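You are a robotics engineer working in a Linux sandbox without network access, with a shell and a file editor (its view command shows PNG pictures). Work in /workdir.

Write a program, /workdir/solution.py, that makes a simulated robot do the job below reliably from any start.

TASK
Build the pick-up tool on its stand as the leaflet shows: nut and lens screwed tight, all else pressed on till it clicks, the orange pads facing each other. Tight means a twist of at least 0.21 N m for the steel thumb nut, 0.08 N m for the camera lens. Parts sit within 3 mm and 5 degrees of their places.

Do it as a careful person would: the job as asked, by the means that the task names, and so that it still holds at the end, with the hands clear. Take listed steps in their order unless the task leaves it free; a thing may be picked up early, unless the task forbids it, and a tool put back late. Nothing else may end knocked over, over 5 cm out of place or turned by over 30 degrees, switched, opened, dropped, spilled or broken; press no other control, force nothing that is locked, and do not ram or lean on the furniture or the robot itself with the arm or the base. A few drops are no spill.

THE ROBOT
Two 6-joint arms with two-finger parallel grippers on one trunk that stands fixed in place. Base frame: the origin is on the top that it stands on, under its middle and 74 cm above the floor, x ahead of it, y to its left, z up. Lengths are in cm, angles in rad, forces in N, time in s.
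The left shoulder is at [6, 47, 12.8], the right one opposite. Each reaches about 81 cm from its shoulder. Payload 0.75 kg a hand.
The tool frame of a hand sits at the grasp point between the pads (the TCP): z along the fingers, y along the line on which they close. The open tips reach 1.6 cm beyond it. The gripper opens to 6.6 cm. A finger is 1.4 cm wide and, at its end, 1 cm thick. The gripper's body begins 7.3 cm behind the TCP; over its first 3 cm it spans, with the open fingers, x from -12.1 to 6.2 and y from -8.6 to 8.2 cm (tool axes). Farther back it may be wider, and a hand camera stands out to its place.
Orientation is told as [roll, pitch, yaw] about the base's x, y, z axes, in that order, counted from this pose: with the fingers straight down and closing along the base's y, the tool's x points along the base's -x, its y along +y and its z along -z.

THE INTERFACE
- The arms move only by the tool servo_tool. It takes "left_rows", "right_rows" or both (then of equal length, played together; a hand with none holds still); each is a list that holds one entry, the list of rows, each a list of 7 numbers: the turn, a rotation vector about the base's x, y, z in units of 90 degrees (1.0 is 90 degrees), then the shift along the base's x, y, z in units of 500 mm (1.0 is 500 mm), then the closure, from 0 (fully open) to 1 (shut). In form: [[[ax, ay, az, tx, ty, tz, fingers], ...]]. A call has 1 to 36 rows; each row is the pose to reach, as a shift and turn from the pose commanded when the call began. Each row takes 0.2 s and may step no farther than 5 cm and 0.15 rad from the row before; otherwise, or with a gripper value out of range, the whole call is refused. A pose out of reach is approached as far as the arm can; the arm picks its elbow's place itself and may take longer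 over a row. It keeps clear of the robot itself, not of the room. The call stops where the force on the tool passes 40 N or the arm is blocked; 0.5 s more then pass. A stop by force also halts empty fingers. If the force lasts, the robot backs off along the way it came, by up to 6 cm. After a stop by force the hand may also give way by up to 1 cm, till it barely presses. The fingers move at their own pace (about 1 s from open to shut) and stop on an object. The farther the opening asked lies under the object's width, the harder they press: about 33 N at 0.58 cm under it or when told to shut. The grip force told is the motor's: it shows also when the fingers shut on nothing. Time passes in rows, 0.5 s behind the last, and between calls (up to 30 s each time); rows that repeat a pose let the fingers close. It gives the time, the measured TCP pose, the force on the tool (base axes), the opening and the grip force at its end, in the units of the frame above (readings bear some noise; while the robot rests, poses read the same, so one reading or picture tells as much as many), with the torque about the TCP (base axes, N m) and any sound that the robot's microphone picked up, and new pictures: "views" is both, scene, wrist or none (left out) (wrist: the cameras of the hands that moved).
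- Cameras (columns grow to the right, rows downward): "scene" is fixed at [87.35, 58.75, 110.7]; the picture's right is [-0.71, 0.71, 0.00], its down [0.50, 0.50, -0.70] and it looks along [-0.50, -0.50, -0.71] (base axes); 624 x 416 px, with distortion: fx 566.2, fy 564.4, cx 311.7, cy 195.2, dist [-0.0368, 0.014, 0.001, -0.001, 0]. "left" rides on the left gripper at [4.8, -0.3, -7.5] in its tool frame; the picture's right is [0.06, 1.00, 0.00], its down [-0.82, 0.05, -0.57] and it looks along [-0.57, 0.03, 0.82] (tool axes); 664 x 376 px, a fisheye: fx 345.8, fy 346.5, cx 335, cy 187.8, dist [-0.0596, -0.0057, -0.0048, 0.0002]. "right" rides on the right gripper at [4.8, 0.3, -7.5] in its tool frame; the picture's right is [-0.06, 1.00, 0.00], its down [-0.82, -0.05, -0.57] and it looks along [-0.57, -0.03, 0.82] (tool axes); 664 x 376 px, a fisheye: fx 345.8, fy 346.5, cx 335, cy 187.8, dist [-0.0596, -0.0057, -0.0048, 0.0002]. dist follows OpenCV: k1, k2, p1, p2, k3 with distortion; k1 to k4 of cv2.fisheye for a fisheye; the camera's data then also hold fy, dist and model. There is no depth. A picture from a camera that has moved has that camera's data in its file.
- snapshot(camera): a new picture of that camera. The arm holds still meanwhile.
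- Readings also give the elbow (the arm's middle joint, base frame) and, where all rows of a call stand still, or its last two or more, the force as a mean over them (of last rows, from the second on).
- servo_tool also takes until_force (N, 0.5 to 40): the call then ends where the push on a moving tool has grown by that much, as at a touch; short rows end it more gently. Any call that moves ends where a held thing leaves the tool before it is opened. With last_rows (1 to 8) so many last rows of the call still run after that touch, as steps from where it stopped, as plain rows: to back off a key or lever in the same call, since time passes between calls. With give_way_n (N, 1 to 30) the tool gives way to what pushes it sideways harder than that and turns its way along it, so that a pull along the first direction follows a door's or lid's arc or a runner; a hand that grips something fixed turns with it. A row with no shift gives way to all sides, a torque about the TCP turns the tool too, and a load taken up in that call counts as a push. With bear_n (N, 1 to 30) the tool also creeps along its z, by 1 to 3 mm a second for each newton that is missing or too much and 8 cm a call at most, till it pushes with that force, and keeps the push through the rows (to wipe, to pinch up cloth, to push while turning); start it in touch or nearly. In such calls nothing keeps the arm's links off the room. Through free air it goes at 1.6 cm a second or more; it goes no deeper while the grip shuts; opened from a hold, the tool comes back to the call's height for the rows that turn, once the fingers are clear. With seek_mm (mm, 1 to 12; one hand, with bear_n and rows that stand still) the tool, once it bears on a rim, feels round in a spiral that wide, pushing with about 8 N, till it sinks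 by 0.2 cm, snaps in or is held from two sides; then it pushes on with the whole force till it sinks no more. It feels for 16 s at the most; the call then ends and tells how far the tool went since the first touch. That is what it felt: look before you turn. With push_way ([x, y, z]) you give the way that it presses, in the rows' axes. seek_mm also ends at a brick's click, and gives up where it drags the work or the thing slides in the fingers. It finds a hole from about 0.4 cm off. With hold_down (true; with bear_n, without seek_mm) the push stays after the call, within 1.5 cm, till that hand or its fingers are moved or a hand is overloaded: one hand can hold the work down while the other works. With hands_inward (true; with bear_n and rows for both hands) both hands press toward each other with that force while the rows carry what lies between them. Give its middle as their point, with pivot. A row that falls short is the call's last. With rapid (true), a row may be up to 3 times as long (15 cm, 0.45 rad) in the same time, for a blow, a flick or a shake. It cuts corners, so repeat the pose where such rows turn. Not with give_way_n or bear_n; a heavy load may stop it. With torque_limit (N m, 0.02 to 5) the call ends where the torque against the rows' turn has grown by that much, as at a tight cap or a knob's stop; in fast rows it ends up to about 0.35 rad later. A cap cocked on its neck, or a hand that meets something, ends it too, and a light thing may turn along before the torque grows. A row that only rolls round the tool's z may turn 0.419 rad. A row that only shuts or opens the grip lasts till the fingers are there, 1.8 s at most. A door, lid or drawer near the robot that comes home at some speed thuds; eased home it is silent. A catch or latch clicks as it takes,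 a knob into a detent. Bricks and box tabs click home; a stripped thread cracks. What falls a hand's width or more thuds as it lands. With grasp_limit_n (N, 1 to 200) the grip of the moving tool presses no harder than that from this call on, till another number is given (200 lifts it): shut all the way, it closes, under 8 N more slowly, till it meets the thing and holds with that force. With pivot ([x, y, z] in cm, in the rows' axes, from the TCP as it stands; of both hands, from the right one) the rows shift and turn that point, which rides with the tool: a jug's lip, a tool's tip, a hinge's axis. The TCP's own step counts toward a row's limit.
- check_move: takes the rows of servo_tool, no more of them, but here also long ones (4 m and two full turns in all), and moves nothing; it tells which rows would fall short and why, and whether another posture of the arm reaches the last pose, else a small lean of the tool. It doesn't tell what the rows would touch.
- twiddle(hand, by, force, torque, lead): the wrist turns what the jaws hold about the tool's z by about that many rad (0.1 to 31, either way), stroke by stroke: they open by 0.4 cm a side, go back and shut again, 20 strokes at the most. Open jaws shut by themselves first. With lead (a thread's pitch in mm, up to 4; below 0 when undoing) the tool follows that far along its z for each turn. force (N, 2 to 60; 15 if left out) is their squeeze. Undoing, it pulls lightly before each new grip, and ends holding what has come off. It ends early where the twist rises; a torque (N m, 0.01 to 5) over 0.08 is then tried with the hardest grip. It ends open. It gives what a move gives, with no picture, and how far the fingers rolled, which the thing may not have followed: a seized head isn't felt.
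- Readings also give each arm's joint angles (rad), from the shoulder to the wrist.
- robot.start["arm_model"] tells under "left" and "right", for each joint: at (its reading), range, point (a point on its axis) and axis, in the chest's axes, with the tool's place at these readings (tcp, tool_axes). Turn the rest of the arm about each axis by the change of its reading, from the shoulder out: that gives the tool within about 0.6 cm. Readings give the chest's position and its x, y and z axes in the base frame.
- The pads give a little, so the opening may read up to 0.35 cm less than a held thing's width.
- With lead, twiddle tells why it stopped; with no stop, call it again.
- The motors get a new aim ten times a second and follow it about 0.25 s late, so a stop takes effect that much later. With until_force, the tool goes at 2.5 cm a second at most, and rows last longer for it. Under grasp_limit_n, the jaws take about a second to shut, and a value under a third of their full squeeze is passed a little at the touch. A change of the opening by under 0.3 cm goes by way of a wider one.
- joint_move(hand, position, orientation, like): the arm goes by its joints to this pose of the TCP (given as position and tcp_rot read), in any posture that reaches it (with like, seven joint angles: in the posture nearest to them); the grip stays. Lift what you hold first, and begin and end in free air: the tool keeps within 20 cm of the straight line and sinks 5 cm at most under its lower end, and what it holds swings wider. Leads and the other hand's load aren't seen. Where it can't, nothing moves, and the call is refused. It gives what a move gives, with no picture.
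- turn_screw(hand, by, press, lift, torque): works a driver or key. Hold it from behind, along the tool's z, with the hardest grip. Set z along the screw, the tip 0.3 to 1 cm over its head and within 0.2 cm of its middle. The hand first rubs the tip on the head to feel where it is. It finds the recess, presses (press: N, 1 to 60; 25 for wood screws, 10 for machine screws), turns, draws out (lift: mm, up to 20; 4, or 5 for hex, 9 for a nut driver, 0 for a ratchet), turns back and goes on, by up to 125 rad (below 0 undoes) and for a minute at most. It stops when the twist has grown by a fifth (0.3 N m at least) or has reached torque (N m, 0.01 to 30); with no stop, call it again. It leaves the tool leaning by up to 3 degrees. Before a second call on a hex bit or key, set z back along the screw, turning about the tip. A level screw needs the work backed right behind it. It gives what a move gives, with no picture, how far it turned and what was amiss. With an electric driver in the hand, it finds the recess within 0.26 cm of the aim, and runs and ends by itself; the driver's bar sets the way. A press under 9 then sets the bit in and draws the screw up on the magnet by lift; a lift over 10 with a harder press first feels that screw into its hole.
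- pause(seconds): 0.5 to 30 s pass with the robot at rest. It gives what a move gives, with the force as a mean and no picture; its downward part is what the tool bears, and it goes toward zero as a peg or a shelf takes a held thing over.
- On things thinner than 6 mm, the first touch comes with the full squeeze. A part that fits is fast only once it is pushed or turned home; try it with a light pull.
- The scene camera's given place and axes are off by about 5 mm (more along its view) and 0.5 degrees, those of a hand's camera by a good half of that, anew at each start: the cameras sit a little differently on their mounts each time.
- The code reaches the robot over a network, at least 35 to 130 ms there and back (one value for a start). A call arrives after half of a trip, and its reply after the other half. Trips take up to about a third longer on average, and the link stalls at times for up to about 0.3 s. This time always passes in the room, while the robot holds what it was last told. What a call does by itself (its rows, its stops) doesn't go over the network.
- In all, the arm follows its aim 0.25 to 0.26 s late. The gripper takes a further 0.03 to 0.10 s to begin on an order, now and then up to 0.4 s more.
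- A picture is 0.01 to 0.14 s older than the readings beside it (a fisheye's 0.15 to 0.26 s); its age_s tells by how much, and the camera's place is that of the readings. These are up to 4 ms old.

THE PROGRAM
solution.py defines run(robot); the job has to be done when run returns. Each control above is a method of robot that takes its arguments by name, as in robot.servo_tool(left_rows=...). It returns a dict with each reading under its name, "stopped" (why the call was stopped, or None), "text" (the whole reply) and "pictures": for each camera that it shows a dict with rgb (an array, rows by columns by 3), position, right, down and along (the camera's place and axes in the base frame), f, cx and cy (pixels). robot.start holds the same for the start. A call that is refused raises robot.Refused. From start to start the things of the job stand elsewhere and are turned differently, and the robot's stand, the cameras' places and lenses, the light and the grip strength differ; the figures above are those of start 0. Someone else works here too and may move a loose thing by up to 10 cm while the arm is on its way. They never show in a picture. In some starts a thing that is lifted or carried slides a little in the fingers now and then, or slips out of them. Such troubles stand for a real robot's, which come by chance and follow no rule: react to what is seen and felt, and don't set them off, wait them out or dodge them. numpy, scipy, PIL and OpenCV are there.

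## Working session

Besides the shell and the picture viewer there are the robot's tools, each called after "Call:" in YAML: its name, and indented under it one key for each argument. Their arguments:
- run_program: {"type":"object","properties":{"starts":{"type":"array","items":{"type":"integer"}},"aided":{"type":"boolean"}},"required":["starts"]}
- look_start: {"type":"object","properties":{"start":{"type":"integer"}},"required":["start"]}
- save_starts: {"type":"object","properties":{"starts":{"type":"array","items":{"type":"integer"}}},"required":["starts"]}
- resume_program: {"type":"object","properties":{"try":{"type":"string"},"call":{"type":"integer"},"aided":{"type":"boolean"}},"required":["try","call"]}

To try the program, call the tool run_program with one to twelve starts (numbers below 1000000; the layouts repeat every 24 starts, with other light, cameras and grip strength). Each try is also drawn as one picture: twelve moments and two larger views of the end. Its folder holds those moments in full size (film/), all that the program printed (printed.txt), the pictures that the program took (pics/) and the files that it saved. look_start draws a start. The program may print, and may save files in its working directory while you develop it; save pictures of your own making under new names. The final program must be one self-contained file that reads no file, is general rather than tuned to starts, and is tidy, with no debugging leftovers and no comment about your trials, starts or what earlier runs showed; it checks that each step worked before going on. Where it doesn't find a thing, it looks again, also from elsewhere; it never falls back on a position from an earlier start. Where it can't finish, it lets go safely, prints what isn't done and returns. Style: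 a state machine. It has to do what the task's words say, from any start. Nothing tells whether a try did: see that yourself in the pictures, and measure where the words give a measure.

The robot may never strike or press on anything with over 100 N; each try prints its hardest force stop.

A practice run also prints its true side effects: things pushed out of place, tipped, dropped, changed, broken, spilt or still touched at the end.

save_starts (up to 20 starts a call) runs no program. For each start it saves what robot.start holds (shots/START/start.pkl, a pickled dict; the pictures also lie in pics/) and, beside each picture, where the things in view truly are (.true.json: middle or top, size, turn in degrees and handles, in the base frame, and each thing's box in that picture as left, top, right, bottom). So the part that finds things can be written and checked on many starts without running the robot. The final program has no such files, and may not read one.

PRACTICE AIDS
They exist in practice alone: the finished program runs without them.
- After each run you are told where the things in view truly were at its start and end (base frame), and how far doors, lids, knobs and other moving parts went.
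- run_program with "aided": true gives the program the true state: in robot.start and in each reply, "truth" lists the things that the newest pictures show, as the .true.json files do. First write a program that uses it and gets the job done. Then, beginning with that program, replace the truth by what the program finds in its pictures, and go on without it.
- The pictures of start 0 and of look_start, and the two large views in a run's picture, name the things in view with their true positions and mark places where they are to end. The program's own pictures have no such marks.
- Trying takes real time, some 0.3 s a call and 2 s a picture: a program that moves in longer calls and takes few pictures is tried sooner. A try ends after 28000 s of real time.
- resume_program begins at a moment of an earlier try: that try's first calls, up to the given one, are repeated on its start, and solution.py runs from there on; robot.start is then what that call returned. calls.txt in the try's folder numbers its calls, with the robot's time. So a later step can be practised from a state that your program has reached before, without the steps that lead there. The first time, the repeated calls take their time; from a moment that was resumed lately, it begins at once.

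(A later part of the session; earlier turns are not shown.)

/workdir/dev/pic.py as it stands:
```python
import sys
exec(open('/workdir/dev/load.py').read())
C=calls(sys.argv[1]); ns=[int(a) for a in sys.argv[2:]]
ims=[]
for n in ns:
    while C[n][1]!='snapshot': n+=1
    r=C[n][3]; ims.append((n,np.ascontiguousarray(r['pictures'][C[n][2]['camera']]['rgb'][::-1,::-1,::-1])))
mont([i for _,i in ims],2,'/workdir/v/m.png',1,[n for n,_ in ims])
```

View /workdir/v/m.png

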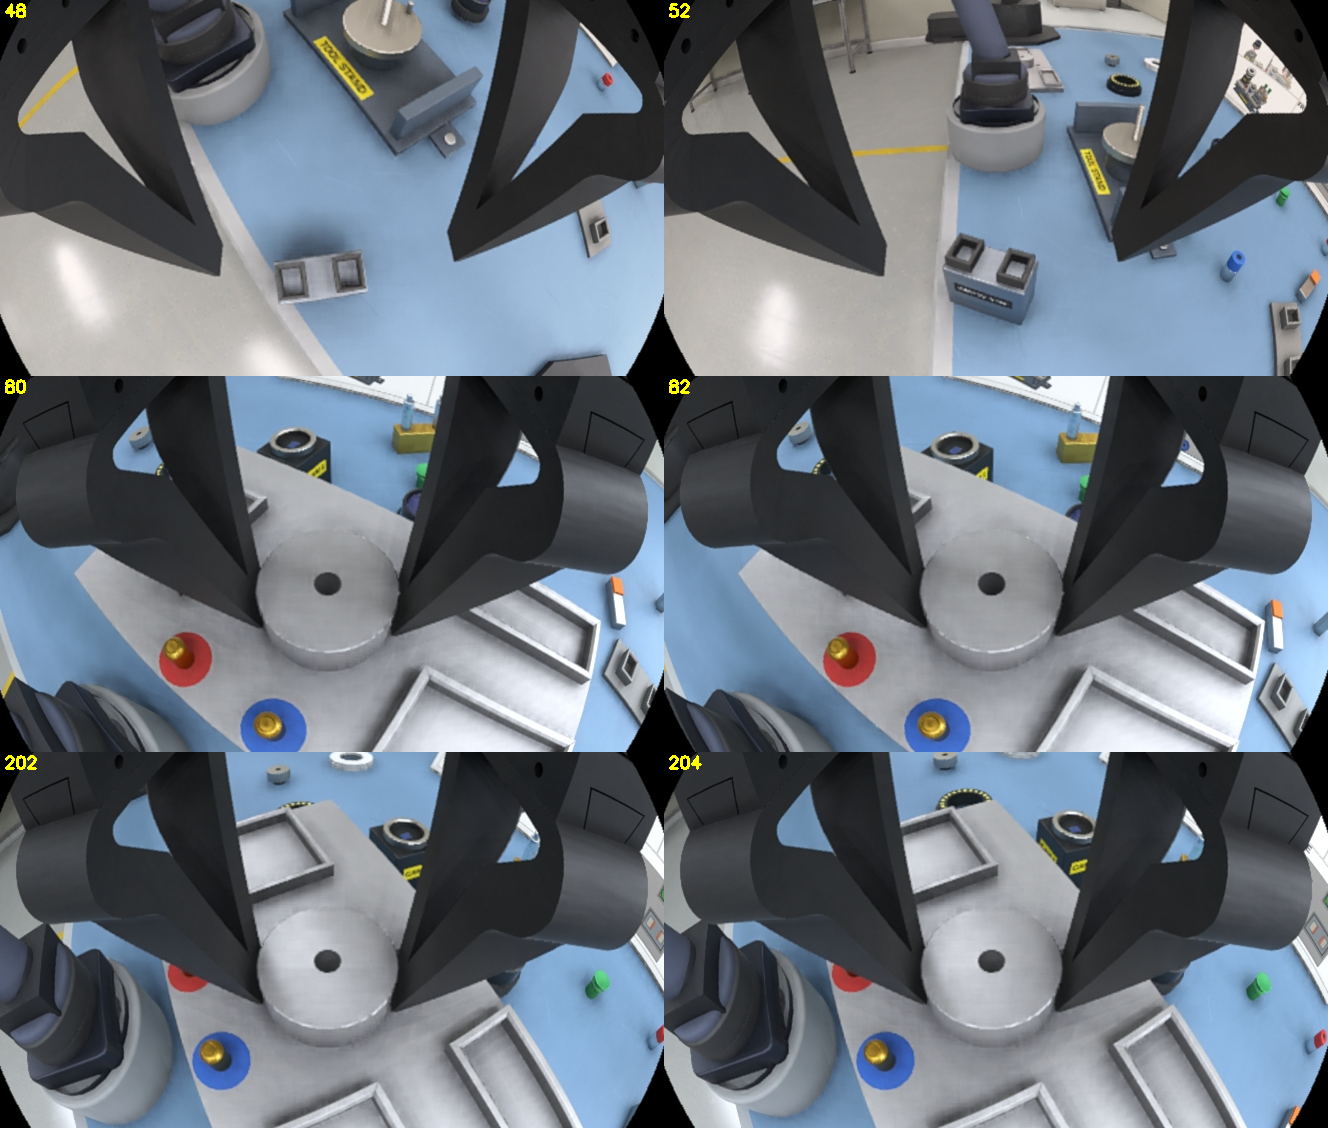

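```bash
cd /workdir; for s in 72 76; do echo == $s; grep -v " see " runs/045_start$s/log.txt | awk '/== .* plate/{f=1} /CHECK plate/{print; exit} f' | cut -c1-220 | head -24; done; cat dev/t30.py; python3 dev/pic.py 045_start76 75 77 88 108 130 150
```

```text
== 72
[221 284s] == state200 real 713s plate [ 31. -28.] r c8.9 w3.80 60/0>60/0 (29s)
[224 296s]  merit plate 1.24
[227 299s]  merit plate 1.0
[246 324s]  sink True  23.6/58 18.1/27 17.4/13 15.3/2 12.0/5 11.6/2 10.1/10 5.9/13 5.7/10 1.3/8 1.3/5 -0.8/9 xy [0.5 0.8]
[248 330s] Trouble: the plate does not go in.
[266 357s]  sink True  22.7/17 20.3/12 15.5/14 13.3/13 12.6/4 11.3/7 8.2/10 5.4/11 4.6/2 2.8/3 1.3/0 -2.7/3 xy [0.1 0.3]
[268 362s]  inserted False [ 0.9  0.3  3.2 -0.2  0.1  0.1] grip 25.1
[271 367s] CHECK plate SEARCH sup0.68 [0.3 0.5 0.6 0.1 0.  0.1] true [22.2, 1.0] z4.3 yaw90.0 tilt0
== 76
[63 91s] == state35 real 286s plate [ 6. 30.] l c9.1 w3.80 -114/0>-120/0 (47s)
[66 105s]  merit plate 1.27
[69 109s]  merit plate 1.01
[86 139s]  sink True  17.1/66 13.4/36 12.1/12 10.2/3 9.8/16 5.0/15 4.8/8 3.3/4 2.2/4 0.2/4 xy [-0.1  0.4]
[88 145s] Trouble: the plate does not go in.
[106 171s]  sink True  24.5/8 19.4/16 18.8/2 18.6/10 11.8/19 11.3/9 9.3/6 8.8/20 4.9/8 4.4/11 3.4/3 -0.4/17 xy [0.5 1.6]
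[108 177s] Trouble: the plate does not go in.
[128 198s]  sink True  25.0/34 24.0/28 21.8/18 18.5/12 17.4/9 15.0/14 13.1/4 11.9/6 8.7/3 7.7/9 7.6/8 3.9/8 2.8/7 -1.8/9 xy [-0.2  0.8]
[130 204s] Trouble: the plate does not go in.
[148 224s]  sink True  21.8/15 20.8/16 18.9/4 16.5/6 14.8/3 13.4/8 13.2/12 11.4/10 6.0/16 3.4/12 3.7/1 -1.8/12 xy [0.3 1.2]
[150 230s]  inserted False [-1.1  1.1  4.9  0.3 -0.9 -0.3] grip 26.7
[153 233s] CHECK plate SEARCH sup0.72 [-0.9  1.1  3.  -0.7 -0.2  0.4] true [12.8, -6.0] z4.3 yaw-90.0 tilt0
exec(open('/workdir/dev/load.py').read())
def show(run,lo,hi):
    for n,name,kw,r in calls(run)[lo:hi+1]:
        h='left' if 'left_rows' in kw else 'right' if 'right_rows' in kw else None
        if not h or name!='servo_tool': print(n,name); continue
        rows=np.array(kw[h+'_rows'][0]); print(n,h[0],f"t{r['t']:.1f}",len(rows),(rows[-1,3:6]*500).round(1),(rows[-1,:3]*90).round(1),round(rows[-1,6],2),{k:v for k,v in kw.items() if 'rows' not in k and k!='views'},r[h+'_position'],np.degrees(r[h+'_tcp_rot']).round(1),'F',r[h+'_wrist_force'],r[h+'_gripper_width'],r[h+'_grasp_force'],r.get('heard') or '',(r['stopped'] or '')[:50])
if __name__=='__main__': show(sys.argv[1],int(sys.argv[2]),int(sys.argv[3]))
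```

View /workdir/v/m.png

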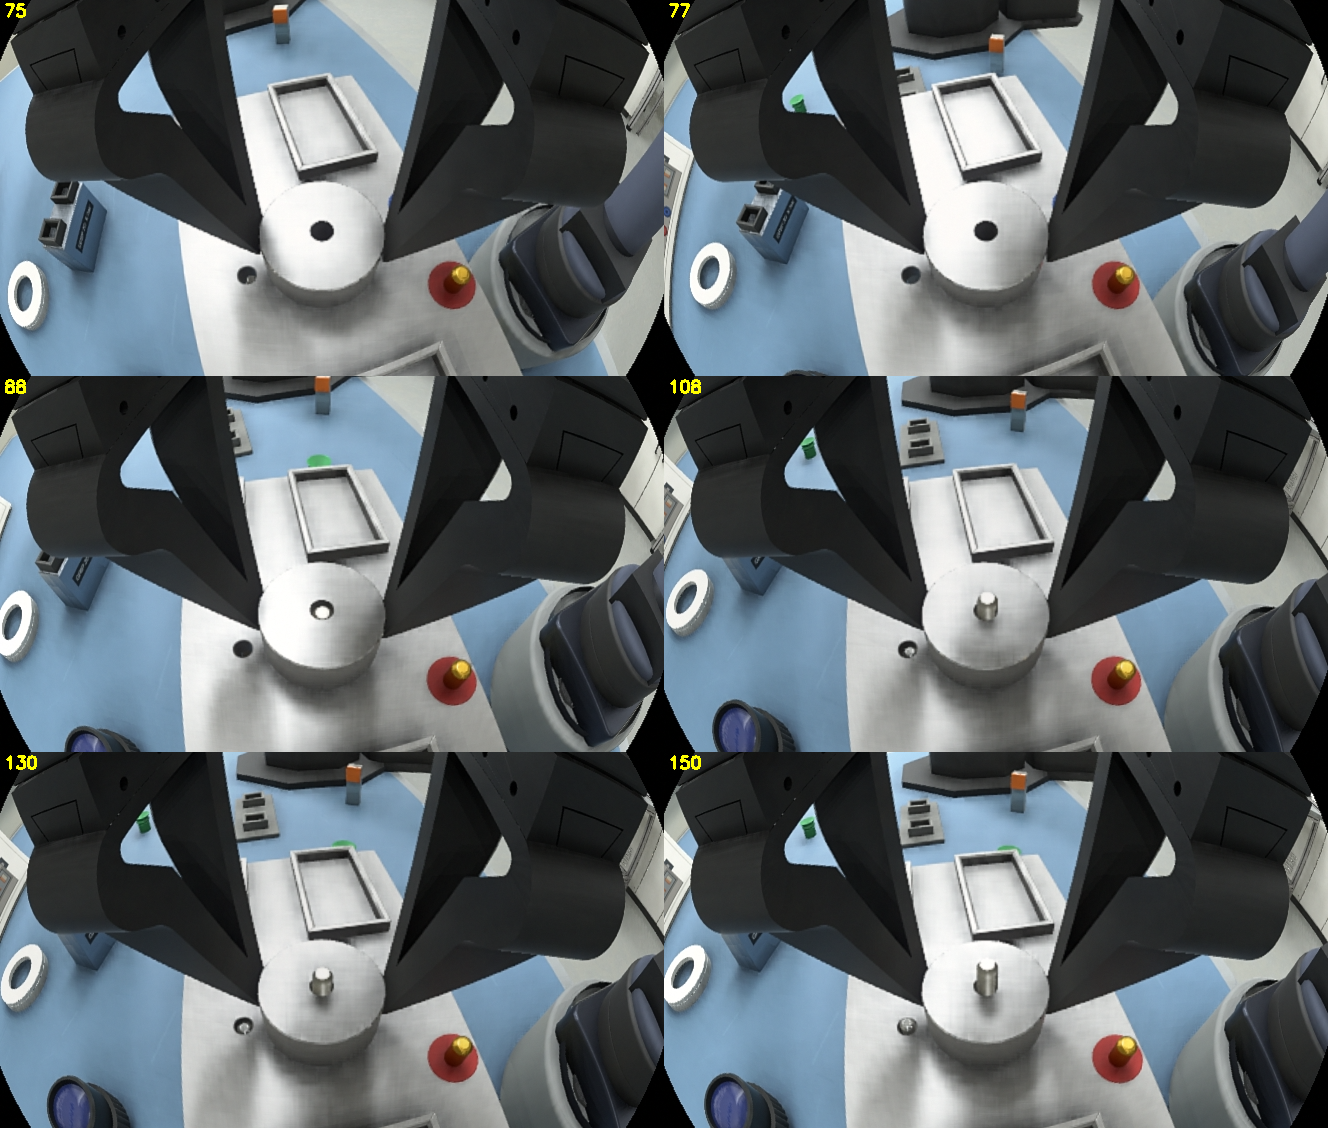

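```bash
cd /workdir; python3 dev/t30.py 045_start76 86 88;python3 dev/t30.py 045_start76 106 108; python3 dev/t30.py 045_start76 128 130;  python3 dev/t30.py 045_start76 148 151; python3 dev/t30.py 045_start72 246 248; python3 dev/t30.py 045_start72 266 268;  python3 dev/t30.py 045_start73 75 77
```

```text
86 l t138.9 2 [ 0.  -0.1 -2. ] [ 0.2  0.  -0. ] 1.0 {} [13.19, -5.9, 11.03] [  -2.7   -1.6 -108.5] F [-1.9, 2.2, -2.0] 3.72 27.3  
87 l t145.2 28 [  1.1  -3.8 -31. ] [-0.7 -1.7  0.1] 1.0 {} [12.96, -6.05, 9.09] [  -1.5   -1.5 -108.7] F [-1.5, 0.2, 14.0] 3.67 26.8  
88 snapshot
106 l t170.6 2 [ 0.  -0.1 -2. ] [ 0.2  0.  -0. ] 1.0 {} [13.06, -5.8, 10.84] [  -0.7   -5.8 -102.1] F [0.1, 10.3, -4.6] 3.66 27.2  
107 l t176.6 27 [  3.1   0.8 -26.9] [-0.2  0.5  0. ] 1.0 {} [13.07, -5.93, 8.45] [  -0.9   -6.2 -102.3] F [-0.4, -0.2, 0.7] 3.66 27.3  
108 snapshot
128 l t198.3 2 [ 0.  -0.1 -2. ] [ 0.2  0.  -0. ] 1.0 {} [12.98, -5.97, 10.47] [  -1.1   -5.3 -102.1] F [-0.7, 6.0, -2.4] 3.66 27.3  
129 l t204.2 26 [  0.6  -1.  -23. ] [-0.9  0.4 -0.3] 1.0 {} [13.03, -5.97, 8.37] [  -1.    -5.9 -102.4] F [-0.4, 1.5, 1.9] 3.66 27.0  
130 snapshot
148 l t224.0 2 [ 0.  -0.1 -2. ] [ 0.2  0.  -0. ] 1.0 {} [13.05, -5.85, 10.32] [  -1.4   -7.3 -101.6] F [-2.2, 13.1, -4.9] 3.66 27.0  
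149 l t229.8 26 [ -1.9  -0.2 -27.3] [-0.2 -0.3 -0.7] 1.0 {} [13.06, -5.91, 8.04] [  -1.    -8.1 -102.2] F [-0.6, 4.3, -1.3] 3.66 26.7  
150 snapshot
151 l t231.3 1 [0. 0. 0.] [0. 0. 0.] 0.28 {} [13.09, -5.91, 8.03] [  -0.9   -8.1 -102.3] F [-0.8, 5.3, 0.4] 4.76 0.1  
246 r t323.7 2 [ 0.   0.1 -2. ] [-0.2  0.1  0. ] 1.0 {} [22.77, 0.4, 9.47] [-0.7  2.  61.3] F [-2.3, -6.4, -1.9] 3.76 24.4  
247 r t329.7 27 [ -0.    2.6 -27.1] [ 0.5 -1.4 -0.3] 1.0 {} [22.77, 0.48, 8.94] [-1.3  0.7 60.9] F [-1.5, -6.4, 22.9] 3.76 24.8  
248 snapshot
266 r t356.9 2 [ 0.  0. -2.] [-0.2  0.1  0. ] 1.0 {} [22.57, 0.23, 9.08] [-2.5 -9.2 61.5] F [-2.1, -5.7, -2.2] 3.76 24.7  
267 r t362.4 25 [  0.2  -1.3 -26.8] [ 0.3  0.6 -1.1] 1.0 {} [22.52, 0.24, 6.64] [-2.1 -9.3 61.1] F [2.0, 1.3, 0.7] 3.76 25.1  
268 snapshot
75 l t129.6 2 [ 0.  -0.1 -2. ] [ 0.2  0.  -0. ] 1.0 {} [13.06, -5.64, 9.43] [  -1.5    0.6 -153.3] F [-1.7, 6.4, -2.7] 3.78 21.9  
76 l t135.2 25 [  0.6  -2.5 -27.1] [-0.8 -1.7  0. ] 1.0 {} [13.02, -5.77, 6.92] [  -0.4    1.8 -153.6] F [-0.2, -0.4, 1.1] 3.78 22.1  
77 snapshot
```

```bash
cd /workdir; grep -v " see " runs/045_start76/log.txt | awk '/CHECK camera/{f=1} f' | grep -v stroke | cut -c1-200 | head -90
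```

```text
[651 870s] CHECK camera SEARCH sup0.64 [-0.3 -0.1 -0.6  0.2 -0.2 -0. ] true [12.8, 0.6] z5.1 yaw90.0 tilt0
[655 870s] == state650 real 1482s lens [25. -4.] l c6.7 w3.87 0/-0>-1/-0 (3s)
[658 876s]  reset_aim
[660 877s]  merit lens 1.18
[663 880s]  merit lens 1.14
[683 906s]  sink True  15.4/20 13.5/19 10.9/15 11.0/13 8.6/8 6.2/2 3.4/9 3.3/7 2.2/7 1.7/5 0.9/4 -0.1/1 xy [-0.1 -0.1]
[684 906s]  inserted False [-0.8  0.2  3.6  0.8 -0.7  0. ] grip 5.1
[687 911s] CHECK lens TIGHTEN sup0.49 [-0.6  0.1  3.7  0.7 -0.3  0. ] true [12.8, 0.6] z9.8 yaw-123.0 tilt0
[689 914s]  range [-2.8   1.12] at -1.48
[698 928s]   ! pop 
[733 986s]   !  stopped in row 10 (left hand): the torque grew by the amount asked
[746 1004s]   !  stopped in row 5 (left hand): the torque grew by the amount asked
[754 1015s]   !  stopped in row 6 (left hand): the torque grew by the amount asked
[758 1019s] CHECK lens SEARCH sup0.54 [-0.1 -0.1  0.1  0.3  0.2  0.1] true [12.8, 0.6] z9.5 yaw-124.0 tilt0
[758 1019s] == state757 real 1710s RESEAT (0s)
[760 1019s] RESEAT camera [13.  0.] l c2.5 w4.02 -1/0>-1/0
[763 1026s]  merit camera 1.19
[766 1031s]  merit camera 1.2
[768 1039s]   ! snap 
[770 1043s]  reseated True
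[788 1051s] == state770 real 1771s cup [  8. -21.] r c14.3 w1.80 -117/12>-165/12 (26s)
[792 1068s]  merit cup 1.31
[795 1072s]  merit cup 1.23
[815 1097s]  sink True  23.4/35 20.8/23 16.9/16 14.9/12 14.8/9 11.9/14 9.8/4 7.4/10 6.4/5 3.9/7 2.3/3 0.6/5 xy [-0.3 -0.4]
[816 1097s]  inserted False [ 0.1 -0.5 -2.  -0.4 -0.9  0.3] grip 5.2
[817 1099s]   ! snap 
[819 1101s] CHECK cup PRESS sup0.71 [-0.2 -0.2 -2.7 -0.2 -0.3  0.3] true [16.0, -13.8] z10.5 yaw96.0 tilt0
[829 1114s]  sink False  12.1/40 10.2/26 8.6/15 8.2/14 8.1/13 8.0/14 8.0/11 8.0/11 8.1/10 xy [1.  0.2]
[835 1121s]   ! pop 
[837 1123s]  press 21  12.1/10 12.1/11 11.9/10 11.9/10 11.9/9 11.8/8 11.4/5 11.4/4 11.7/7 xy [0.4 0.6]
[840 1126s] CHECK cup PRESS sup0.65 [-0.3 -0.5 -2.  -0.1  0.6  0.3] true [16.0, -13.8] z10.6 yaw98.0 tilt0
[852 1144s]  sink False  12.1/15 9.9/7 8.3/3 8.2/4 7.3/4 7.2/6 7.2/7 7.2/7 7.2/7 7.1/6 7.1/6 xy [0.2 0.5]
[860 1154s]  press 21  11.1/6 11.1/6 11.0/6 11.0/6 10.9/6 10.9/5 10.8/4 10.8/4 11.1/6 xy [0.3 0.5]
[863 1156s] Trouble: the cup does not sit in its place.
[863 1156s] CHECK cup SEARCH sup0.74 [-0.5 -0.6 -2.3  0.5  0.7  0.3] true [16.0, -13.8] z10.5 yaw98.0 tilt0
[879 1156s] == state862 real 1928s cup [ 16. -14.] r c11.5 w1.82 60/0>180/-0 (16s)
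[882 1171s]  merit cup 1.28
[885 1177s]  merit cup 1.25
[905 1206s]  sink True  18.0/9 15.8/12 13.3/1 10.2/9 9.9/7 7.3/6 6.3/6 5.2/16 5.0/17 3.3/12 1.9/17 -1.4/12 xy [0.1 1.1]
[906 1206s]  inserted False [ 0.9  0.4  3.1 -0.9  1.8 -0.2] grip 2.5
[909 1210s] CHECK cup PRESS sup0.58 [ 0.6  0.9  1.3 -0.1  0.7 -0.2] true [16.2, -13.7] z11.1 yaw-142.0 tilt0
[919 1223s]  sink False  15.6/25 13.5/15 10.1/5 9.4/3 9.4/4 9.4/5 9.3/10 9.3/11 9.3/11 xy [0.2 1.1]
[927 1232s]  press 21  13.3/11 13.3/8 13.2/10 13.2/9 13.1/9 13.1/10 13.0/11 13.0/10 13.3/9 xy [0.1 0.9]
[930 1235s] CHECK cup PRESS sup0.55 [ 0.8  0.6  1.3 -0.2  0.9 -0.2] true [16.2, -13.7] z11.1 yaw-141.0 tilt0
[940 1251s]  sink False  13.2/11 11.4/8 10.9/13 9.7/2 9.7/2 9.5/5 9.5/8 9.5/7 9.5/7 xy [-0.1  0.7]
[948 1260s]  press 21  13.5/7 13.6/7 13.5/9 13.5/8 13.4/9 13.4/8 13.4/10 13.4/8 13.5/8 xy [-0.2  0.8]
[951 1263s] Trouble: the cup does not sit in its place.
[951 1263s] CHECK cup SEARCH sup0.55 [ 0.9  0.5  1.3 -0.3  1.  -0.2] true [16.2, -13.7] z11.1 yaw-141.0 tilt0
[967 1263s] == state950 real 2083s cup [ 16. -14.] r c11.5 w1.82 74/-0>180/-0 (14s)
[970 1276s]  merit cup 1.18
[973 1283s]  merit cup 1.16
[993 1310s]  sink True  16.8/4 15.8/6 12.8/6 11.2/4 9.0/7 7.0/4 4.6/4 4.5/2 3.7/6 2.6/8 1.3/9 -0.3/12 xy [-0.1  1.2]
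[994 1310s]  inserted False [ 1.2 -0.8  2.9 -0.1 -0.2  0.1] grip 5.0
[999 1317s] Trouble: the cup does not sit in its place.
[999 1317s] CHECK cup SEARCH sup0.62 [ 3.   0.4  1.1  0.6 -0.1  0.1] true [15.9, -13.8] z11.1 yaw-37.0 tilt0
[1015 1317s] == state998 real 2168s cup [ 16. -14.] r c11.5 w1.82 75/-0>180/-0 (16s)
[1018 1331s]  merit cup 1.2
[1021 1338s]  merit cup 1.23
[1041 1366s]  sink True  19.6/19 16.1/16 14.0/2 11.9/4 10.9/5 8.7/5 7.4/7 4.8/6 3.8/5 2.7/5 1.5/4 -1.4/3 xy [ 0.3 -0.1]
[1042 1366s]  inserted False [ 0.  -0.6  2.8 -0.5 -1.2 -0.1] grip 2.8
[1045 1369s] CHECK cup PRESS sup0.59 [-0.1 -1.6  1.3 -0.2 -0.4 -0.1] true [16.0, -13.8] z11.1 yaw69.0 tilt0
[1055 1382s]  sink False  12.7/17 10.7/11 9.8/9 9.6/3 9.6/9 9.5/8 9.5/8 9.5/9 9.5/10 xy [0.2 1. ]
[1063 1392s]  press 21  13.5/10 13.5/10 13.4/9 13.3/10 13.3/10 13.3/10 13.2/9 13.2/9 13.4/6 xy [0.  0.6]
[1066 1395s] CHECK cup PRESS sup0.52 [ 0.1 -1.4  1.7 -0.2 -0.4 -0.1] true [16.0, -13.8] z11.1 yaw69.0 tilt0
[1076 1410s]  sink False  10.3/5 9.5/7 9.3/8 9.2/8 9.2/8 9.1/9 9.0/6 9.0/7 9.0/7 xy [0.5 0.5]
[1084 1420s]  press 21  13.0/7 13.0/8 13.0/7 12.9/9 12.9/8 12.8/8 12.8/10 12.8/10 13.0/9 xy [0.5 0.7]
[1087 1423s] Trouble: the cup does not sit in its place.
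[1087 1423s] CHECK cup SEARCH sup0.52 [-0.1 -1.3  2.  -0.3 -0.5 -0.1] true [16.0, -13.8] z11.1 yaw69.0 tilt0
[1103 1423s] == state1086 real 2322s cup [ 16. -14.] r c11.5 w1.82 60/-0>180/-0 (16s)
[1106 1437s]  merit cup 1.07
[1109 1443s]  merit cup 1.07
[1129 1471s]  sink True  19.0/14 17.4/16 15.0/5 13.2/9 11.5/5 7.9/12 6.5/13 4.6/21 4.2/21 2.1/19 0.8/17 -1.6/7 xy [ 0.6 -0.2]
[1130 1471s]  inserted False [ 1.1 -0.7  2.4 -2.3  0.7 -0.4] grip 3.1
[1133 1474s] CHECK cup PRESS sup0.56 [ 1.   0.3  0.4  0.   0.5 -0.3] true [16.3, -13.8] z11.1 yaw-170.0 tilt0
[1143 1488s]  sink False  12.7/23 10.9/18 10.8/18 10.8/15 10.7/13 10.7/11 10.4/13 10.4/14 10.4/15 xy [-0.3  1.5]
[1151 1497s]  press 21  14.4/15 14.3/17 14.3/17 14.2/17 14.2/16 14.2/17 14.1/17 14.2/16 14.3/16 xy [-0.4  1.5]
[1156 1502s] Trouble: the cup does not sit in its place.
[1156 1502s] CHECK cup SEARCH sup0.57 [ 3.5  0.2  1.5 -0.2  0.9 -0.3] true [16.4, -13.6] z11.1 yaw-170.0 tilt0
[1172 1502s] == state1155 real 2444s cup [ 17. -14.] r c11.5 w1.82 59/-0>180/-0 (16s)
[1175 1516s]  merit cup 1.19
[1178 1522s]  merit cup 1.21
[1198 1551s]  sink True  18.0/11 17.3/17 14.4/4 12.8/4 10.1/11 8.1/9 6.2/1 4.8/4 4.3/10 2.6/10 0.7/13 -0.7/11 xy [0.4 1. ]
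[1199 1551s]  inserted False [ 0.7 -0.4  2.2  1.2  0.1 -0.1] grip 4.5
[1202 1554s]  merit cup 0.2
[1204 1557s]  merit cup 0.23
[1204 1557s] Trouble: the cup does not sit in its place.
[1204 1557s] CHECK cup SEARCH sup0.29 [-0.   0.   0.  -0.  -0.  -0.1] true [12.7, -27.0] z0.2 yaw10.0 tilt86
[1236 1606s]  hints cup1.18(13,-26,1.1,t83)
[1244 1614s]  inspected>1.15 cup1.18(13,-26,1.1,t84)
[1244 1614s] == state1243 real 2589s PARK (0s)
```

```bash
cd /workdir; grep -v " see " runs/045_start79/log.txt | grep -E "==|!|CHECK|RESEAT|reseated|Trouble|inserted|press" | grep -v "torque grew\|== .*RESEAT" | cut -c1-190 | head -120
```

```text
[62 109s] == state43 real 318s plate [ 5. 19.] l c6.9 w3.80 -134/0>-150/-0 (36s)
[87 151s]  inserted False [ 0.9  0.3  1.1  0.2 -0.6  1.1] grip 32.6
[90 154s] CHECK plate SEARCH sup0.70 [ 0.9  0.3  0.6  0.2 -0.7  1. ] true [12.8, -6.1] z4.3 yaw-90.0 tilt0
[96 162s] == state89 real 394s nut [28. -3.] r c7.4 w2.75 26/0>14/0 (12s)
[125 195s]  inserted False [-0.3 -0.3  6.2  0.4  0.   0. ] grip 33.0
[128 198s] CHECK nut TIGHTEN sup0.50 [-0.4 -0.5  6.1  0.1  0.1  0. ] true [12.7, -6.0] z7.3 yaw11.0 tilt0
[245 385s] CHECK nut SEARCH sup0.61 [-0.5 -0.4 -0.2 -0.6 -0.  -0. ] true [12.7, -6.0] z6.7 yaw-13.0 tilt0
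[251 385s] == state244 real 733s blue coupling [  7. -35.] r c8.8 w1.39 75/12>-15/12 (5s)
[279 424s]   ! snap 
[279 424s]  inserted True [-0.4  0.4  1.  -0.2 -0.1  0.1] grip 32.5
[282 427s] CHECK blue coupling SEARCH sup0.60 [-0.2  0.   0.1  0.1  0.4  0.1] true [9.0, -6.8] z5.1 yaw-34.0 tilt1
[286 427s] == state281 real 801s red coupling [ 34. -11.] r c8.3 w1.39 93/12>-30/12 (4s)
[315 468s]   ! snap 
[315 468s]  inserted True [-0.3 -0.4  1.6  0.3  0.3 -0.1] grip 32.8
[318 472s] CHECK red coupling SEARCH sup0.54 [ 0.2  0.4  0.6 -0.4 -0.6 -0.1] true [9.0, -3.5] z5.2 yaw-16.0 tilt1
[322 472s] == state317 real 871s vacuum block [ 27. -13.] r c6.5 w1.80 -63/-0>90/0 (2s)
[352 514s]   ! snap 
[353 515s]  press 18 SNAP 1.9/22 1.6/22 0.2/13 0.2/13 xy [0.6 1.2]
[353 515s]  inserted True [-1.2  0.6 -2.8  0.1  0.4 -0.4] grip 33.5
[356 519s] CHECK vacuum block SEARCH sup0.72 [-0.5  0.4 -0.2  0.4 -0.2  0.1] true [16.1, -12.3] z5.1 yaw-90.0 tilt0
[360 519s] == state355 real 938s gripper body [ 36. -35.] r c6.7 w2.62 -119/0>90/0 (2s)
[385 562s]   ! snap 
[385 562s]  inserted True [-0.3 -0.3  0.5  0.2 -0.1  0.1] grip 32.7
[388 566s] CHECK gripper body SEARCH sup0.58 [-0.4 -0.2 -0.1  0.4  0.2  0. ] true [11.0, -12.3] z5.1 yaw90.0 tilt0
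[394 573s] == state387 real 1009s camera [17. 23.] l c5.9 w4.02 -59/-0>0/-0 (7s)
[419 604s]   ! snap 
[419 604s]  inserted True [ 0.3 -0.9 -1.   0.4  0.   0.3] grip 33.3
[422 608s] CHECK camera SEARCH sup0.64 [ 0.2 -0.2 -0.7 -0.   0.2 -0. ] true [12.8, 0.5] z5.1 yaw180.0 tilt0
[426 608s] == state421 real 1065s lens [29. 30.] l c6.8 w3.87 -16/0>0/-0 (3s)
[447 638s]   ! pop 
[452 642s]  inserted False [-0.5  0.1 -1.4  1.5 -0.  -0. ] grip 3.5
[455 648s] CHECK lens TIGHTEN sup0.49 [-0.5  0.1  3.6  0.3 -0.1 -0. ] true [12.8, 0.5] z9.8 yaw-41.0 tilt0
[564 800s] CHECK lens SEARCH sup0.49 [-0.2 -0.1  0.3  0.3  0.3 -0. ] true [12.8, 0.5] z9.5 yaw-42.0 tilt0
[566 800s] RESEAT camera [12.  1.] l c2.5 w4.02 0/0>0/0
[574 816s]   ! snap 
[576 820s]  reseated True
[618 827s] == state576 real 1406s cup [ -0. -12.] r c18.8 w1.82 -46/0>-180/0 (45s)
[643 884s]  inserted False [-0.1 -1.4 -0.9 -0.5  6.4 -0. ] grip 6.3
[646 887s] CHECK cup PRESS sup0.66 [ 0.1 -0.8  0.2 -0.   0.1 -0. ] true [16.0, -10.7] z10.6 yaw129.0 tilt0
[654 898s]   ! snap 
[657 901s] CHECK cup SEARCH sup0.60 [-0.1 -0.1 -0.4  0.2  0.2 -0. ] true [16.1, -10.7] z10.5 yaw129.0 tilt0
[661 901s] == state656 real 1492s cup [ 28. -24.] r c5.8 w1.82 61/0>45/-0 (4s)
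[689 941s]   ! snap 
[689 941s]  inserted True [ 0.4  0.5 -2.4 -0.4  1.   0.2] grip 3.5
[692 944s] CHECK cup SEARCH sup0.64 [ 0.3  0.5 -0.9 -0.3  0.3  0.2] true [16.0, -13.9] z10.5 yaw-59.0 tilt0
[708 944s] == state691 real 1558s finger [24. -5.] r c14.9 w1.38 42/12>90/12 (6s)
[732 981s]   ! snap 
[732 981s]  inserted True [-0.5 -0.2 -1.5  1.8  0.8 -0. ] grip 4.3
[735 984s] CHECK finger SEARCH sup0.58 [ 0.1 -0.2  0.2  0.  -0.6  0.3] true [11.0, -10.8] z9.1 yaw-90.0 tilt0
[739 984s] == state734 real 1618s finger [ 38. -27.] r c7.6 w1.38 -126/12>90/12 (2s)
[765 1032s]   ! snap 
[765 1032s]  inserted True [ 0.2  0.2 -0.9 -0.8 -0.4  0.1] grip 5.4
[768 1035s] CHECK finger SEARCH sup0.73 [-0.   0.3 -0.2 -0.2 -0.1  0.3] true [11.0, -13.7] z9.1 yaw90.0 tilt0
[774 1043s] == state767 real 1699s ring light [31. 21.] l c7.1 w5.78 -73/-0>-15/-0 (10s)
[802 1079s]   ! pop 
[807 1084s]  inserted False [-0.8 -0.7  5.1  0.3  0.3 -0.5] grip 2.4
[810 1089s] CHECK ring light PRESS sup0.66 [-0.3 -0.7  4.1  0.5  0.5 -0.5] true [12.7, 0.5] z12.0 yaw175.0 tilt1
[823 1106s]   ! snap 
[824 1107s]  press 21 SNAP 10.3/6 9.9/5 6.4/4 5.6/6 xy [ 0.5 -0.4]
[827 1110s] CHECK ring light SEARCH sup0.69 [-0.1 -0.1 -0.   0.3 -1.1 -0.5] true [12.7, 0.5] z11.5 yaw175.0 tilt1
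[831 1116s] RESEAT camera [12.  1.] r c10.6 w4.03 -180/-48>-180/-48
[849 1147s]   ! snap 
[850 1148s]  press 21 SNAP 5.8/9 4.4/5 4.2/4 3.9/4 3.9/3 3.1/10 2.7/15 xy [ 1.5 -0.2]
[852 1152s]   ! pop 
[852 1152s]  reseated True
[856 1162s] RESEAT ring light [12.  1.] l c3.5 w5.78 -30/0>-30/0
[884 1198s]  press 21  3.5/20 3.1/16 1.8/8 1.8/8 1.8/8 1.6/10 1.5/10 1.3/9 1.0/8 1.1/10 xy [-0.2  0.9]
[903 1218s]  press 21  2.8/23 2.2/23 1.5/16 1.1/11 1.1/10 1.1/9 0.9/8 -1.5/9 -1.6/9 xy [-0.2  0.8]
[915 1231s]  press 21  -0.2/19 -0.2/19 xy [-0.2  1.9]
[917 1234s]  reseated False
[919 1234s] RESEAT red coupling [ 8. -3.] l c11.3 w1.40 15/0>15/0
[926 1253s] Trouble: the hand did not get down to the red coupling.
[929 1256s] RESEAT ring light [12.  1.] l c3.5 w5.78 -15/0>-15/0
[955 1293s]  press 21  3.9/13 3.7/9 3.5/8 3.5/7 3.3/6 3.0/7 2.8/6 2.7/7 2.7/8 xy [-0.1  0.8]
[976 1316s]  press 21  4.0/23 2.9/9 2.8/8 2.7/7 2.6/8 2.6/7 2.4/6 2.2/5 0.3/7 -2.5/9 -2.5/9 xy [-0.4  0.8]
[988 1328s]  press 21  -0.5/16 -0.7/17 xy [-0.8  1.5]
[990 1332s]  reseated False
[992 1332s] RESEAT red coupling [ 8. -3.] l c11.3 w1.40 15/0>15/0
[1019 1369s]   ! pop 
[1029 1381s]  press 21  11.3/63 10.9/63 9.5/50 9.5/42 9.5/43 9.6/44 9.5/42 9.7/40 9.7/39 10.1/35 xy [3.5 0.2]
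[1038 1392s]  press 21  9.5/32 9.5/32 9.3/33 9.2/33 9.2/32 9.2/32 9.2/33 9.2/33 9.9/33 xy [3.3 0.3]
[1047 1402s]  press 21  9.6/33 9.5/33 9.4/33 9.3/32 9.3/33 9.3/33 9.4/33 9.3/34 9.4/35 xy [3.5 0.3]
[1049 1408s]  reseated False
[1053 1414s] RESEAT camera [12.  1.] r c10.7 w4.02 -179/-48>-179/-48
[1077 1451s]   ! snap 
[1078 1452s]  press 21 SNAP 7.2/8 4.8/5 4.3/2 3.5/2 3.4/3 3.4/3 3.3/3 2.5/9 1.2/20 -0.6/38 -0.6/36 xy [ 3.6 -0.6]
[1079 1453s]   ! pop 
[1080 1456s]  reseated True
[1082 1456s] RESEAT blue coupling [ 8. -7.] r c10.9 w1.39 0/-12>0/-12
[1090 1481s]   ! pop 
[1112 1505s]  press 21  6.9/3 6.8/2 3.8/4 3.5/4 3.5/4 3.5/3 3.4/4 2.7/1 2.7/1 2.6/0 xy [-0. -0.]
[1123 1516s]   ! pop 
[1124 1517s]   ! snap, pop 
[1126 1523s]  reseated True
[1130 1530s] RESEAT ring light [12.  1.] l c3.5 w5.78 -30/0>-30/0
[1156 1564s]  press 21  4.6/14 3.7/7 3.3/6 3.2/6 3.0/6 2.7/5 1.5/4 1.3/3 -0.3/5 -0.3/6 xy [-0.6  0. ]
[1171 1580s]  press 21  1.1/25 0.6/19 0.5/19 -0.2/9 -0.3/6 xy [-0.6  0.1]
[1186 1596s]  press 21  1.2/28 0.7/23 0.3/21 -0.3/7 -0.3/7 xy [-0.6 -0.3]
[1188 1599s]  reseated False
[1190 1599s] RESEAT red coupling [ 8. -3.] l c9.3 w1.40 15/0>15/0
[1197 1620s] Trouble: the hand did not get down to the red coupling.
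[1200 1622s] RESEAT ring light [12.  1.] l c3.5 w5.78 -30/0>-30/0
[1224 1658s]  press 21  9.9/14 8.2/25 8.0/21 5.5/21 4.6/10 4.2/5 3.6/6 3.2/11 3.2/11 3.0/11 3.2/8 xy [ 0.2 -0.8]
[1239 1676s]  press 21  8.7/17 8.0/17 4.7/27 4.4/18 3.9/11 3.0/2 2.8/5 2.8/5 2.8/5 3.1/3 xy [ 0.  -0.3]
[1255 1694s]  press 21  6.3/14 6.2/21 5.7/19 4.7/18 4.6/17 3.4/5 3.2/4 3.1/6 3.0/7 2.9/7 3.1/6 xy [-0.1 -0.6]
[1257 1697s]  reseated False
[1261 1697s] == state1257 real 2934s diffuser [22.  9.] l c7.0 w5.77 41/-0>-30/0 (5s)
[1286 1732s]   ! snap 
[1286 1732s]  inserted True [-0.9  0.   0.2 -0.1  0.8  0.2] grip 5.7
[1289 1735s] CHECK diffuser SEARCH sup0.77 [-0.3 -0.3  0.  -0.3  0.1  0.2] true [12.7, 0.6] z12.4 yaw177.0 tilt0
[1289 1735s] == state1288 real 2994s PARK (0s)
```

```bash
cd /workdir; for s in 82 83; do echo; echo START $s; grep -v " see " runs/045_start$s/log.txt | awk '/CHECK camera/{f=1} f' | grep -E "==|!|CHECK|RESEAT|reseated|Trouble|inserted|press" | grep -v "torque grew\|== .*RESEAT" | cut -c1-170 | head -64; done
```

```text
START 82
[470 731s] CHECK camera SEARCH sup0.62 [-0.5 -0.4 -0.8  0.4  0.1  0. ] true [12.7, 10.7] z5.1 yaw90.0 tilt0
[499 741s] == state469 real 1311s lens [ 30. -11.] r c16.1 w3.87 33/0>-30/0 MOVE to [30.  2.  0.] up1.0 (23s)
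[540 800s] == state533 real 1383s lens [30.  2.] l c6.4 w3.87 -60/2>-14/0 (6s)
[565 834s]  inserted False [-0.1  0.5  3.1  0.3 -0.3 -0.1] grip 4.6
[568 838s] CHECK lens TIGHTEN sup0.49 [-0.2  0.5  3.2  0.6 -0.1 -0.1] true [12.7, 10.7] z9.8 yaw-93.0 tilt0
[577 850s]   ! pop 
[624 930s] CHECK lens SEARCH sup0.49 [-0.2 -0.   0.3  0.3  0.3  0. ] true [12.7, 10.7] z9.5 yaw-93.0 tilt0
[626 930s] RESEAT camera [12. 11.] l c2.5 w4.02 -89/0>-89/0
[634 949s]   ! snap 
[636 953s]  reseated True
[728 960s] == state636 real 1670s cup [ -1. -29.] r c14.5 w1.80 30/12>-149/12 (49s)
[756 1016s]  inserted False [-0.6 -1.3 -1.   0.1  0.7  0.2] grip 4.8
[759 1020s] CHECK cup PRESS sup0.57 [ 0.8  0.1 -0.6  0.3  0.   0.3] true [16.1, -3.7] z10.6 yaw0.0 tilt0
[765 1030s]   ! snap 
[768 1033s] CHECK cup SEARCH sup0.59 [ 0.4  0.1 -1.   0.1 -0.   0.3] true [16.1, -3.7] z10.5 yaw0.0 tilt0
[772 1033s] == state767 real 1766s cup [ 32. -17.] r c5.9 w1.82 108/0>61/0 (6s)
[797 1073s]  inserted False [-0.7  1.4 -1.8  3.3 -3.3 -0. ] grip 4.9
[800 1078s] CHECK cup PRESS sup0.72 [-0.6  0.6 -0.1  0.2 -0.2 -0. ] true [16.1, -0.5] z10.6 yaw137.0 tilt0
[807 1088s]   ! snap 
[810 1092s] CHECK cup SEARCH sup0.71 [-0.4  0.7 -2.6 -1.6  1.7 -0. ] true [16.1, -0.5] z10.5 yaw137.0 tilt0
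[867 1097s] == state809 real 1881s finger [35.  1.] l c28.6 w1.38 -75/-36>-89/-36 (34s)
[897 1150s] Trouble: the finger does not go in.
[918 1174s] Trouble: the finger does not go in.
[941 1199s]  inserted False [ 1.2 -0.2  0.7 -1.1  1.6  0.1] grip 4.9
[944 1204s] CHECK finger PRESS sup0.73 [ 0.1 -0.1  0.7 -0.   0.2  0.1] true [11.0, -0.7] z9.2 yaw-89.0 tilt0
[953 1217s]   ! snap 
[956 1220s] CHECK finger SEARCH sup0.73 [-0.  -0.5 -0.2 -0.4  0.3  0.5] true [11.0, -0.7] z9.1 yaw-89.0 tilt0
[962 1226s] == state955 real 2071s finger [16. -9.] r c12.0 w1.38 93/-36>90/-36 (6s)
[987 1265s]   ! snap 
[987 1265s]  inserted True [-0.  -0.1  0.4 -0.4  0.3 -0.2] grip 4.2
[990 1269s] CHECK finger SEARCH sup0.79 [-0.3  0.2  0.  -0.6  0.1  0.1] true [11.0, -3.6] z9.1 yaw90.0 tilt0
[996 1277s] == state989 real 2145s ring light [22. -1.] l c11.2 w5.78 2/24>1/24 (11s)
[1027 1316s]  inserted False [0.1 0.2 4.9 0.3 0.3 0.5] grip 4.6
[1030 1321s] CHECK ring light PRESS sup0.33 [ 0.   0.   0.   0.  -0.   0.5] true [12.7, 10.7] z12.0 yaw-119.0 tilt0
[1038 1332s]   ! snap 
[1039 1334s]   ! pop 
[1041 1335s] CHECK ring light SEARCH sup0.77 [0.1 0.4 0.1 1.4 0.3 0.5] true [12.7, 10.7] z11.5 yaw-119.0 tilt1
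[1043 1335s] RESEAT camera [12. 11.] l c10.5 w4.06 -179/-48>-179/-48
[1051 1356s]   ! snap 
[1052 1358s]   ! pop 
[1053 1361s]  reseated False
[1055 1361s] RESEAT camera [12. 11.] l c10.9 w4.02 -179/-48>-179/-48
[1064 1377s]   ! snap 
[1072 1385s]   ! pop 
[1075 1391s]  reseated True
[1077 1391s] RESEAT ring light [12. 11.] l c3.5 w5.78 -59/-0>-59/-0
[1099 1427s]  press 21  4.0/11 3.0/9 2.4/11 1.6/11 1.3/11 1.0/11 -0.5/13 -0.6/12 xy [-1.1 -0.6]
[1114 1445s]  press 21  5.7/5 5.3/10 4.8/15 4.3/17 1.0/54 0.4/59 -2.2/78 -2.6/66 xy [-6.5 -1.1]
[1126 1458s]  press 21  1.8/7 0.8/10 0.1/5 -0.3/11 -0.5/14 xy [-0.5  1.2]
[1128 1461s]  reseated False
[1132 1468s] RESEAT red coupling [8. 7.] r c8.7 w1.40 46/-0>46/-0
[1169 1525s]  press 21  6.1/18 6.0/17 5.8/17 4.5/13 4.4/13 3.6/6 2.0/4 1.6/3 1.6/3 1.5/4 1.4/4 xy [-0.3 -0.3]
[1198 1558s]  press 21  4.6/24 4.6/23 4.4/23 2.0/15 1.5/9 1.6/9 1.6/8 1.6/9 1.6/9 1.5/8 xy [-0.5 -0.7]
[1226 1588s]  press 21  4.7/22 4.6/21 2.9/20 2.8/20 2.3/19 1.1/11 1.0/10 -0.1/9 -0.2/9 xy [-0.6 -0.6]
[1228 1593s]  reseated False
[1232 1601s] RESEAT ring light [12. 11.] l c3.5 w5.78 -59/-0>-59/-0
[1255 1635s]  press 21  4.4/13 4.1/10 4.0/7 3.7/4 3.7/2 2.8/3 0.1/6 -3.4/8 -3.4/8 xy [-0.3  0.8]
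[1267 1648s]  press 21  1.6/20 0.1/20 -0.5/19 -2.7/21 xy [-0.7  2. ]
[1281 1664s]  press 21  1.4/28 1.4/29 1.0/33 0.9/31 0.7/17 -4.0/60 -4.2/50 xy [4.5 2.2]
[1283 1668s]  reseated False
[1287 1674s] RESEAT red coupling [8. 7.] r c8.7 w1.40 46/-0>46/-0
[1322 1728s]  press 21  6.2/18 6.2/17 6.2/18 5.8/17 4.9/17 4.6/13 1.5/5 1.0/6 -1.7/10 -1.8/10 xy [-0.6 -0.8]
[1338 1745s]   ! pop 
[1347 1756s]   ! snap 

START 83
[362 550s] CHECK camera SEARCH sup0.67 [ 0.3 -0.  -0.7 -0.4 -0.1 -0.2] true [22.3, -5.6] z5.1 yaw-90.0 tilt0
[374 561s] == state361 real 1006s lens [12.  1.] r c21.1 w3.87 -29/-12>60/-12 MOVE to [ 24. -20.   0.] up1.0 (21s)
[416 620s] == state411 real 1087s lens [ 24. -20.] r c6.3 w3.87 42/-1>15/-0 (4s)
[442 653s]  inserted False [-0.4 -0.4  2.1  1.   0.8 -0.1] grip 3.9
[445 658s] CHECK lens TIGHTEN sup0.49 [-0.4 -0.5  3.1  0.5  0.4 -0.1] true [22.3, -5.6] z9.8 yaw-116.0 tilt0
[456 678s]   ! pop 
[503 757s]   ! pop 
[506 760s] CHECK lens SEARCH sup0.50 [ 0.1  0.2 -0.2  0.1 -0.1  0.1] true [22.3, -5.6] z9.5 yaw-117.0 tilt0
[508 760s] RESEAT camera [22. -5.] r c2.5 w4.02 -0/-0>-0/-0
[517 782s]   ! snap 
[519 785s]  reseated True
[537 792s] == state519 real 1345s cup [34. 17.] l c13.2 w1.82 -179/0>15/0 (24s)
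[563 838s]  inserted False [-0.7 -0.3 -0.6  0.1 -0.8  0. ] grip 5.8
[566 841s] CHECK cup PRESS sup0.57 [-0.6 -0.4 -0.6 -0.3 -0.1  0. ] true [18.9, 8.9] z10.6 yaw-64.0 tilt0
[571 849s]   ! snap 
[574 852s] CHECK cup SEARCH sup0.61 [-0.5 -0.1 -0.8  0.1  0.1  0. ] true [18.9, 8.8] z10.5 yaw-64.0 tilt0
[578 852s] == state573 real 1426s cup [35. 27.] l c7.1 w1.80 -169/12>45/12 (5s)
[605 898s]  inserted False [-0.5 -0.5 -1.6 -1.6 -1.5 -0.7] grip 4.0
[608 902s] CHECK cup PRESS sup0.81 [-0.1  0.1 -0.6  0.   0.  -0.7] true [18.9, 5.6] z10.6 yaw135.0 tilt0
[614 911s]   ! snap 
[617 914s] CHECK cup SEARCH sup0.73 [ 0.   0.1 -0.7 -0.   0.  -0.8] true [18.9, 5.6] z10.5 yaw135.0 tilt0
[633 914s] == state616 real 1513s finger [ 6. 12.] l c15.5 w1.38 148/-0>-90/-0 (7s)
[662 964s]   ! snap 
[662 964s]  inserted True [-0.5  0.2 -1.8  0.5 -0.1 -0.2] grip 5.4
[665 968s] CHECK finger SEARCH sup0.73 [-0.2  0.2 -2.3 -0.8 -1.1  1.3] true [24.0, 5.8] z9.1 yaw90.0 tilt0
[669 968s] == state664 real 1593s finger [15. 27.] l c6.0 w1.38 36/-0>-90/-0 (2s)
[696 1010s]   ! snap 
[696 1010s]  inserted True [ 0.4  0.  -1.5 -0.6  0.4 -0.1] grip 5.4
[699 1014s] CHECK finger SEARCH sup0.77 [-0.2  0.3 -0.3  0.1 -0.2  0.1] true [24.0, 8.7] z9.1 yaw-90.0 tilt0
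[705 1021s] == state698 real 1670s ring light [ 21. -31.] r c7.1 w5.78 109/-0>165/-0 (9s)
[738 1061s]  inserted False [-0.   0.1  5.1 -0.3  0.1  0.1] grip 5.1
[741 1067s] CHECK ring light PRESS sup0.68 [-0.   0.4  4.  -0.1  0.1  0.1] true [22.3, -5.6] z12.0 yaw59.0 tilt0
[754 1083s]   ! snap 
[755 1084s]  press 21 SNAP 10.3/1 9.7/1 5.9/2 5.8/1 xy [0.1 0.1]
[756 1085s]   ! pop 
[758 1086s] CHECK ring light SEARCH sup0.70 [-0.2 -0.2 -0.  -0.   1.   0.1] true [22.3, -5.6] z11.5 yaw59.0 tilt0
[762 1095s] RESEAT camera [22. -5.] l c10.6 w4.02 0/-48>0/-48
[792 1138s]  press 21  10.2/21 10.1/15 9.6/6 9.2/3 4.6/20 4.4/18 3.9/16 3.7/17 3.5/18 3.7/16 xy [-1.5 -0.7]
[813 1161s]  press 21  5.0/18 4.9/17 4.8/16 3.6/20 3.5/20 3.4/19 3.4/19 3.3/17 2.9/17 3.4/16 xy [-1.5  0.5]
[833 1182s]  press 21  3.3/23 3.3/21 3.2/19 2.9/20 3.0/19 3.0/18 2.9/18 2.9/18 3.4/6 xy [-0.2  0.6]
[835 1188s]  reseated False
[839 1194s] RESEAT camera [22. -5.] r c10.5 w4.02 180/-48>180/-48
[862 1230s]  press 21  5.2/1 5.0/0 4.1/5 4.0/3 3.8/2 1.6/22 1.5/22 1.1/25 0.4/28 0.2/40 xy [ 3.1 -2.4]
[878 1248s]  press 21  6.3/11 5.8/12 5.7/11 5.3/10 5.0/12 3.8/17 3.3/18 0.9/38 -1.6/53 -0.5/33 xy [-3.3 -0.2]
[888 1259s]  press 21  6.4/11 5.3/7 4.1/5 3.6/5 -0.8/8 -0.7/4 xy [-0.4  0. ]
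[890 1263s]  reseated False
[892 1263s] RESEAT ring light [22. -5.] r c3.5 w5.78 45/0>45/0
[902 1283s] Trouble: the grip on the ring light failed.
[908 1293s] RESEAT red coupling [26. -1.] l c8.4 w1.40 -120/-0>-120/-0
[940 1335s]  press 21  6.7/5 6.6/5 5.3/4 5.2/3 4.8/1 3.9/3 3.5/3 -0.6/7 -0.4/7 xy [0.3 0.7]
[954 1348s]   ! pop 
[961 1357s]   ! snap 
[962 1358s]  press 21 SNAP 8.6/10 6.9/9 6.6/9 5.0/7 4.8/8 4.1/10 -0.1/10 -0.1/11 xy [0.5 1. ]
[964 1361s]  reseated True
[968 1367s] RESEAT camera [22. -5.] r c7.7 w4.33 -0/0>-0/0
[976 1383s] Trouble: the grip on the camera failed.
[980 1386s] RESEAT ring light [22. -5.] r c3.5 w5.78 45/0>45/0
[988 1401s] Trouble: the grip on the ring light failed.
[992 1405s] RESEAT camera [22. -5.] r c7.2 w4.34 1/0>1/0
[1000 1421s] Trouble: the grip on the camera failed.
[1006 1430s] RESEAT blue coupling [26.  2.] l c9.5 w1.39 -180/-12>-180/-12
[1014 1447s]   ! pop 
[1039 1474s]  press 21  6.0/1 5.0/2 4.7/1 3.9/3 3.8/5 3.6/5 2.1/6 1.3/6 0.6/3 -1.9/8 -2.2/8 xy [ 0.8 -0.3]
[1054 1488s]   ! pop 
```

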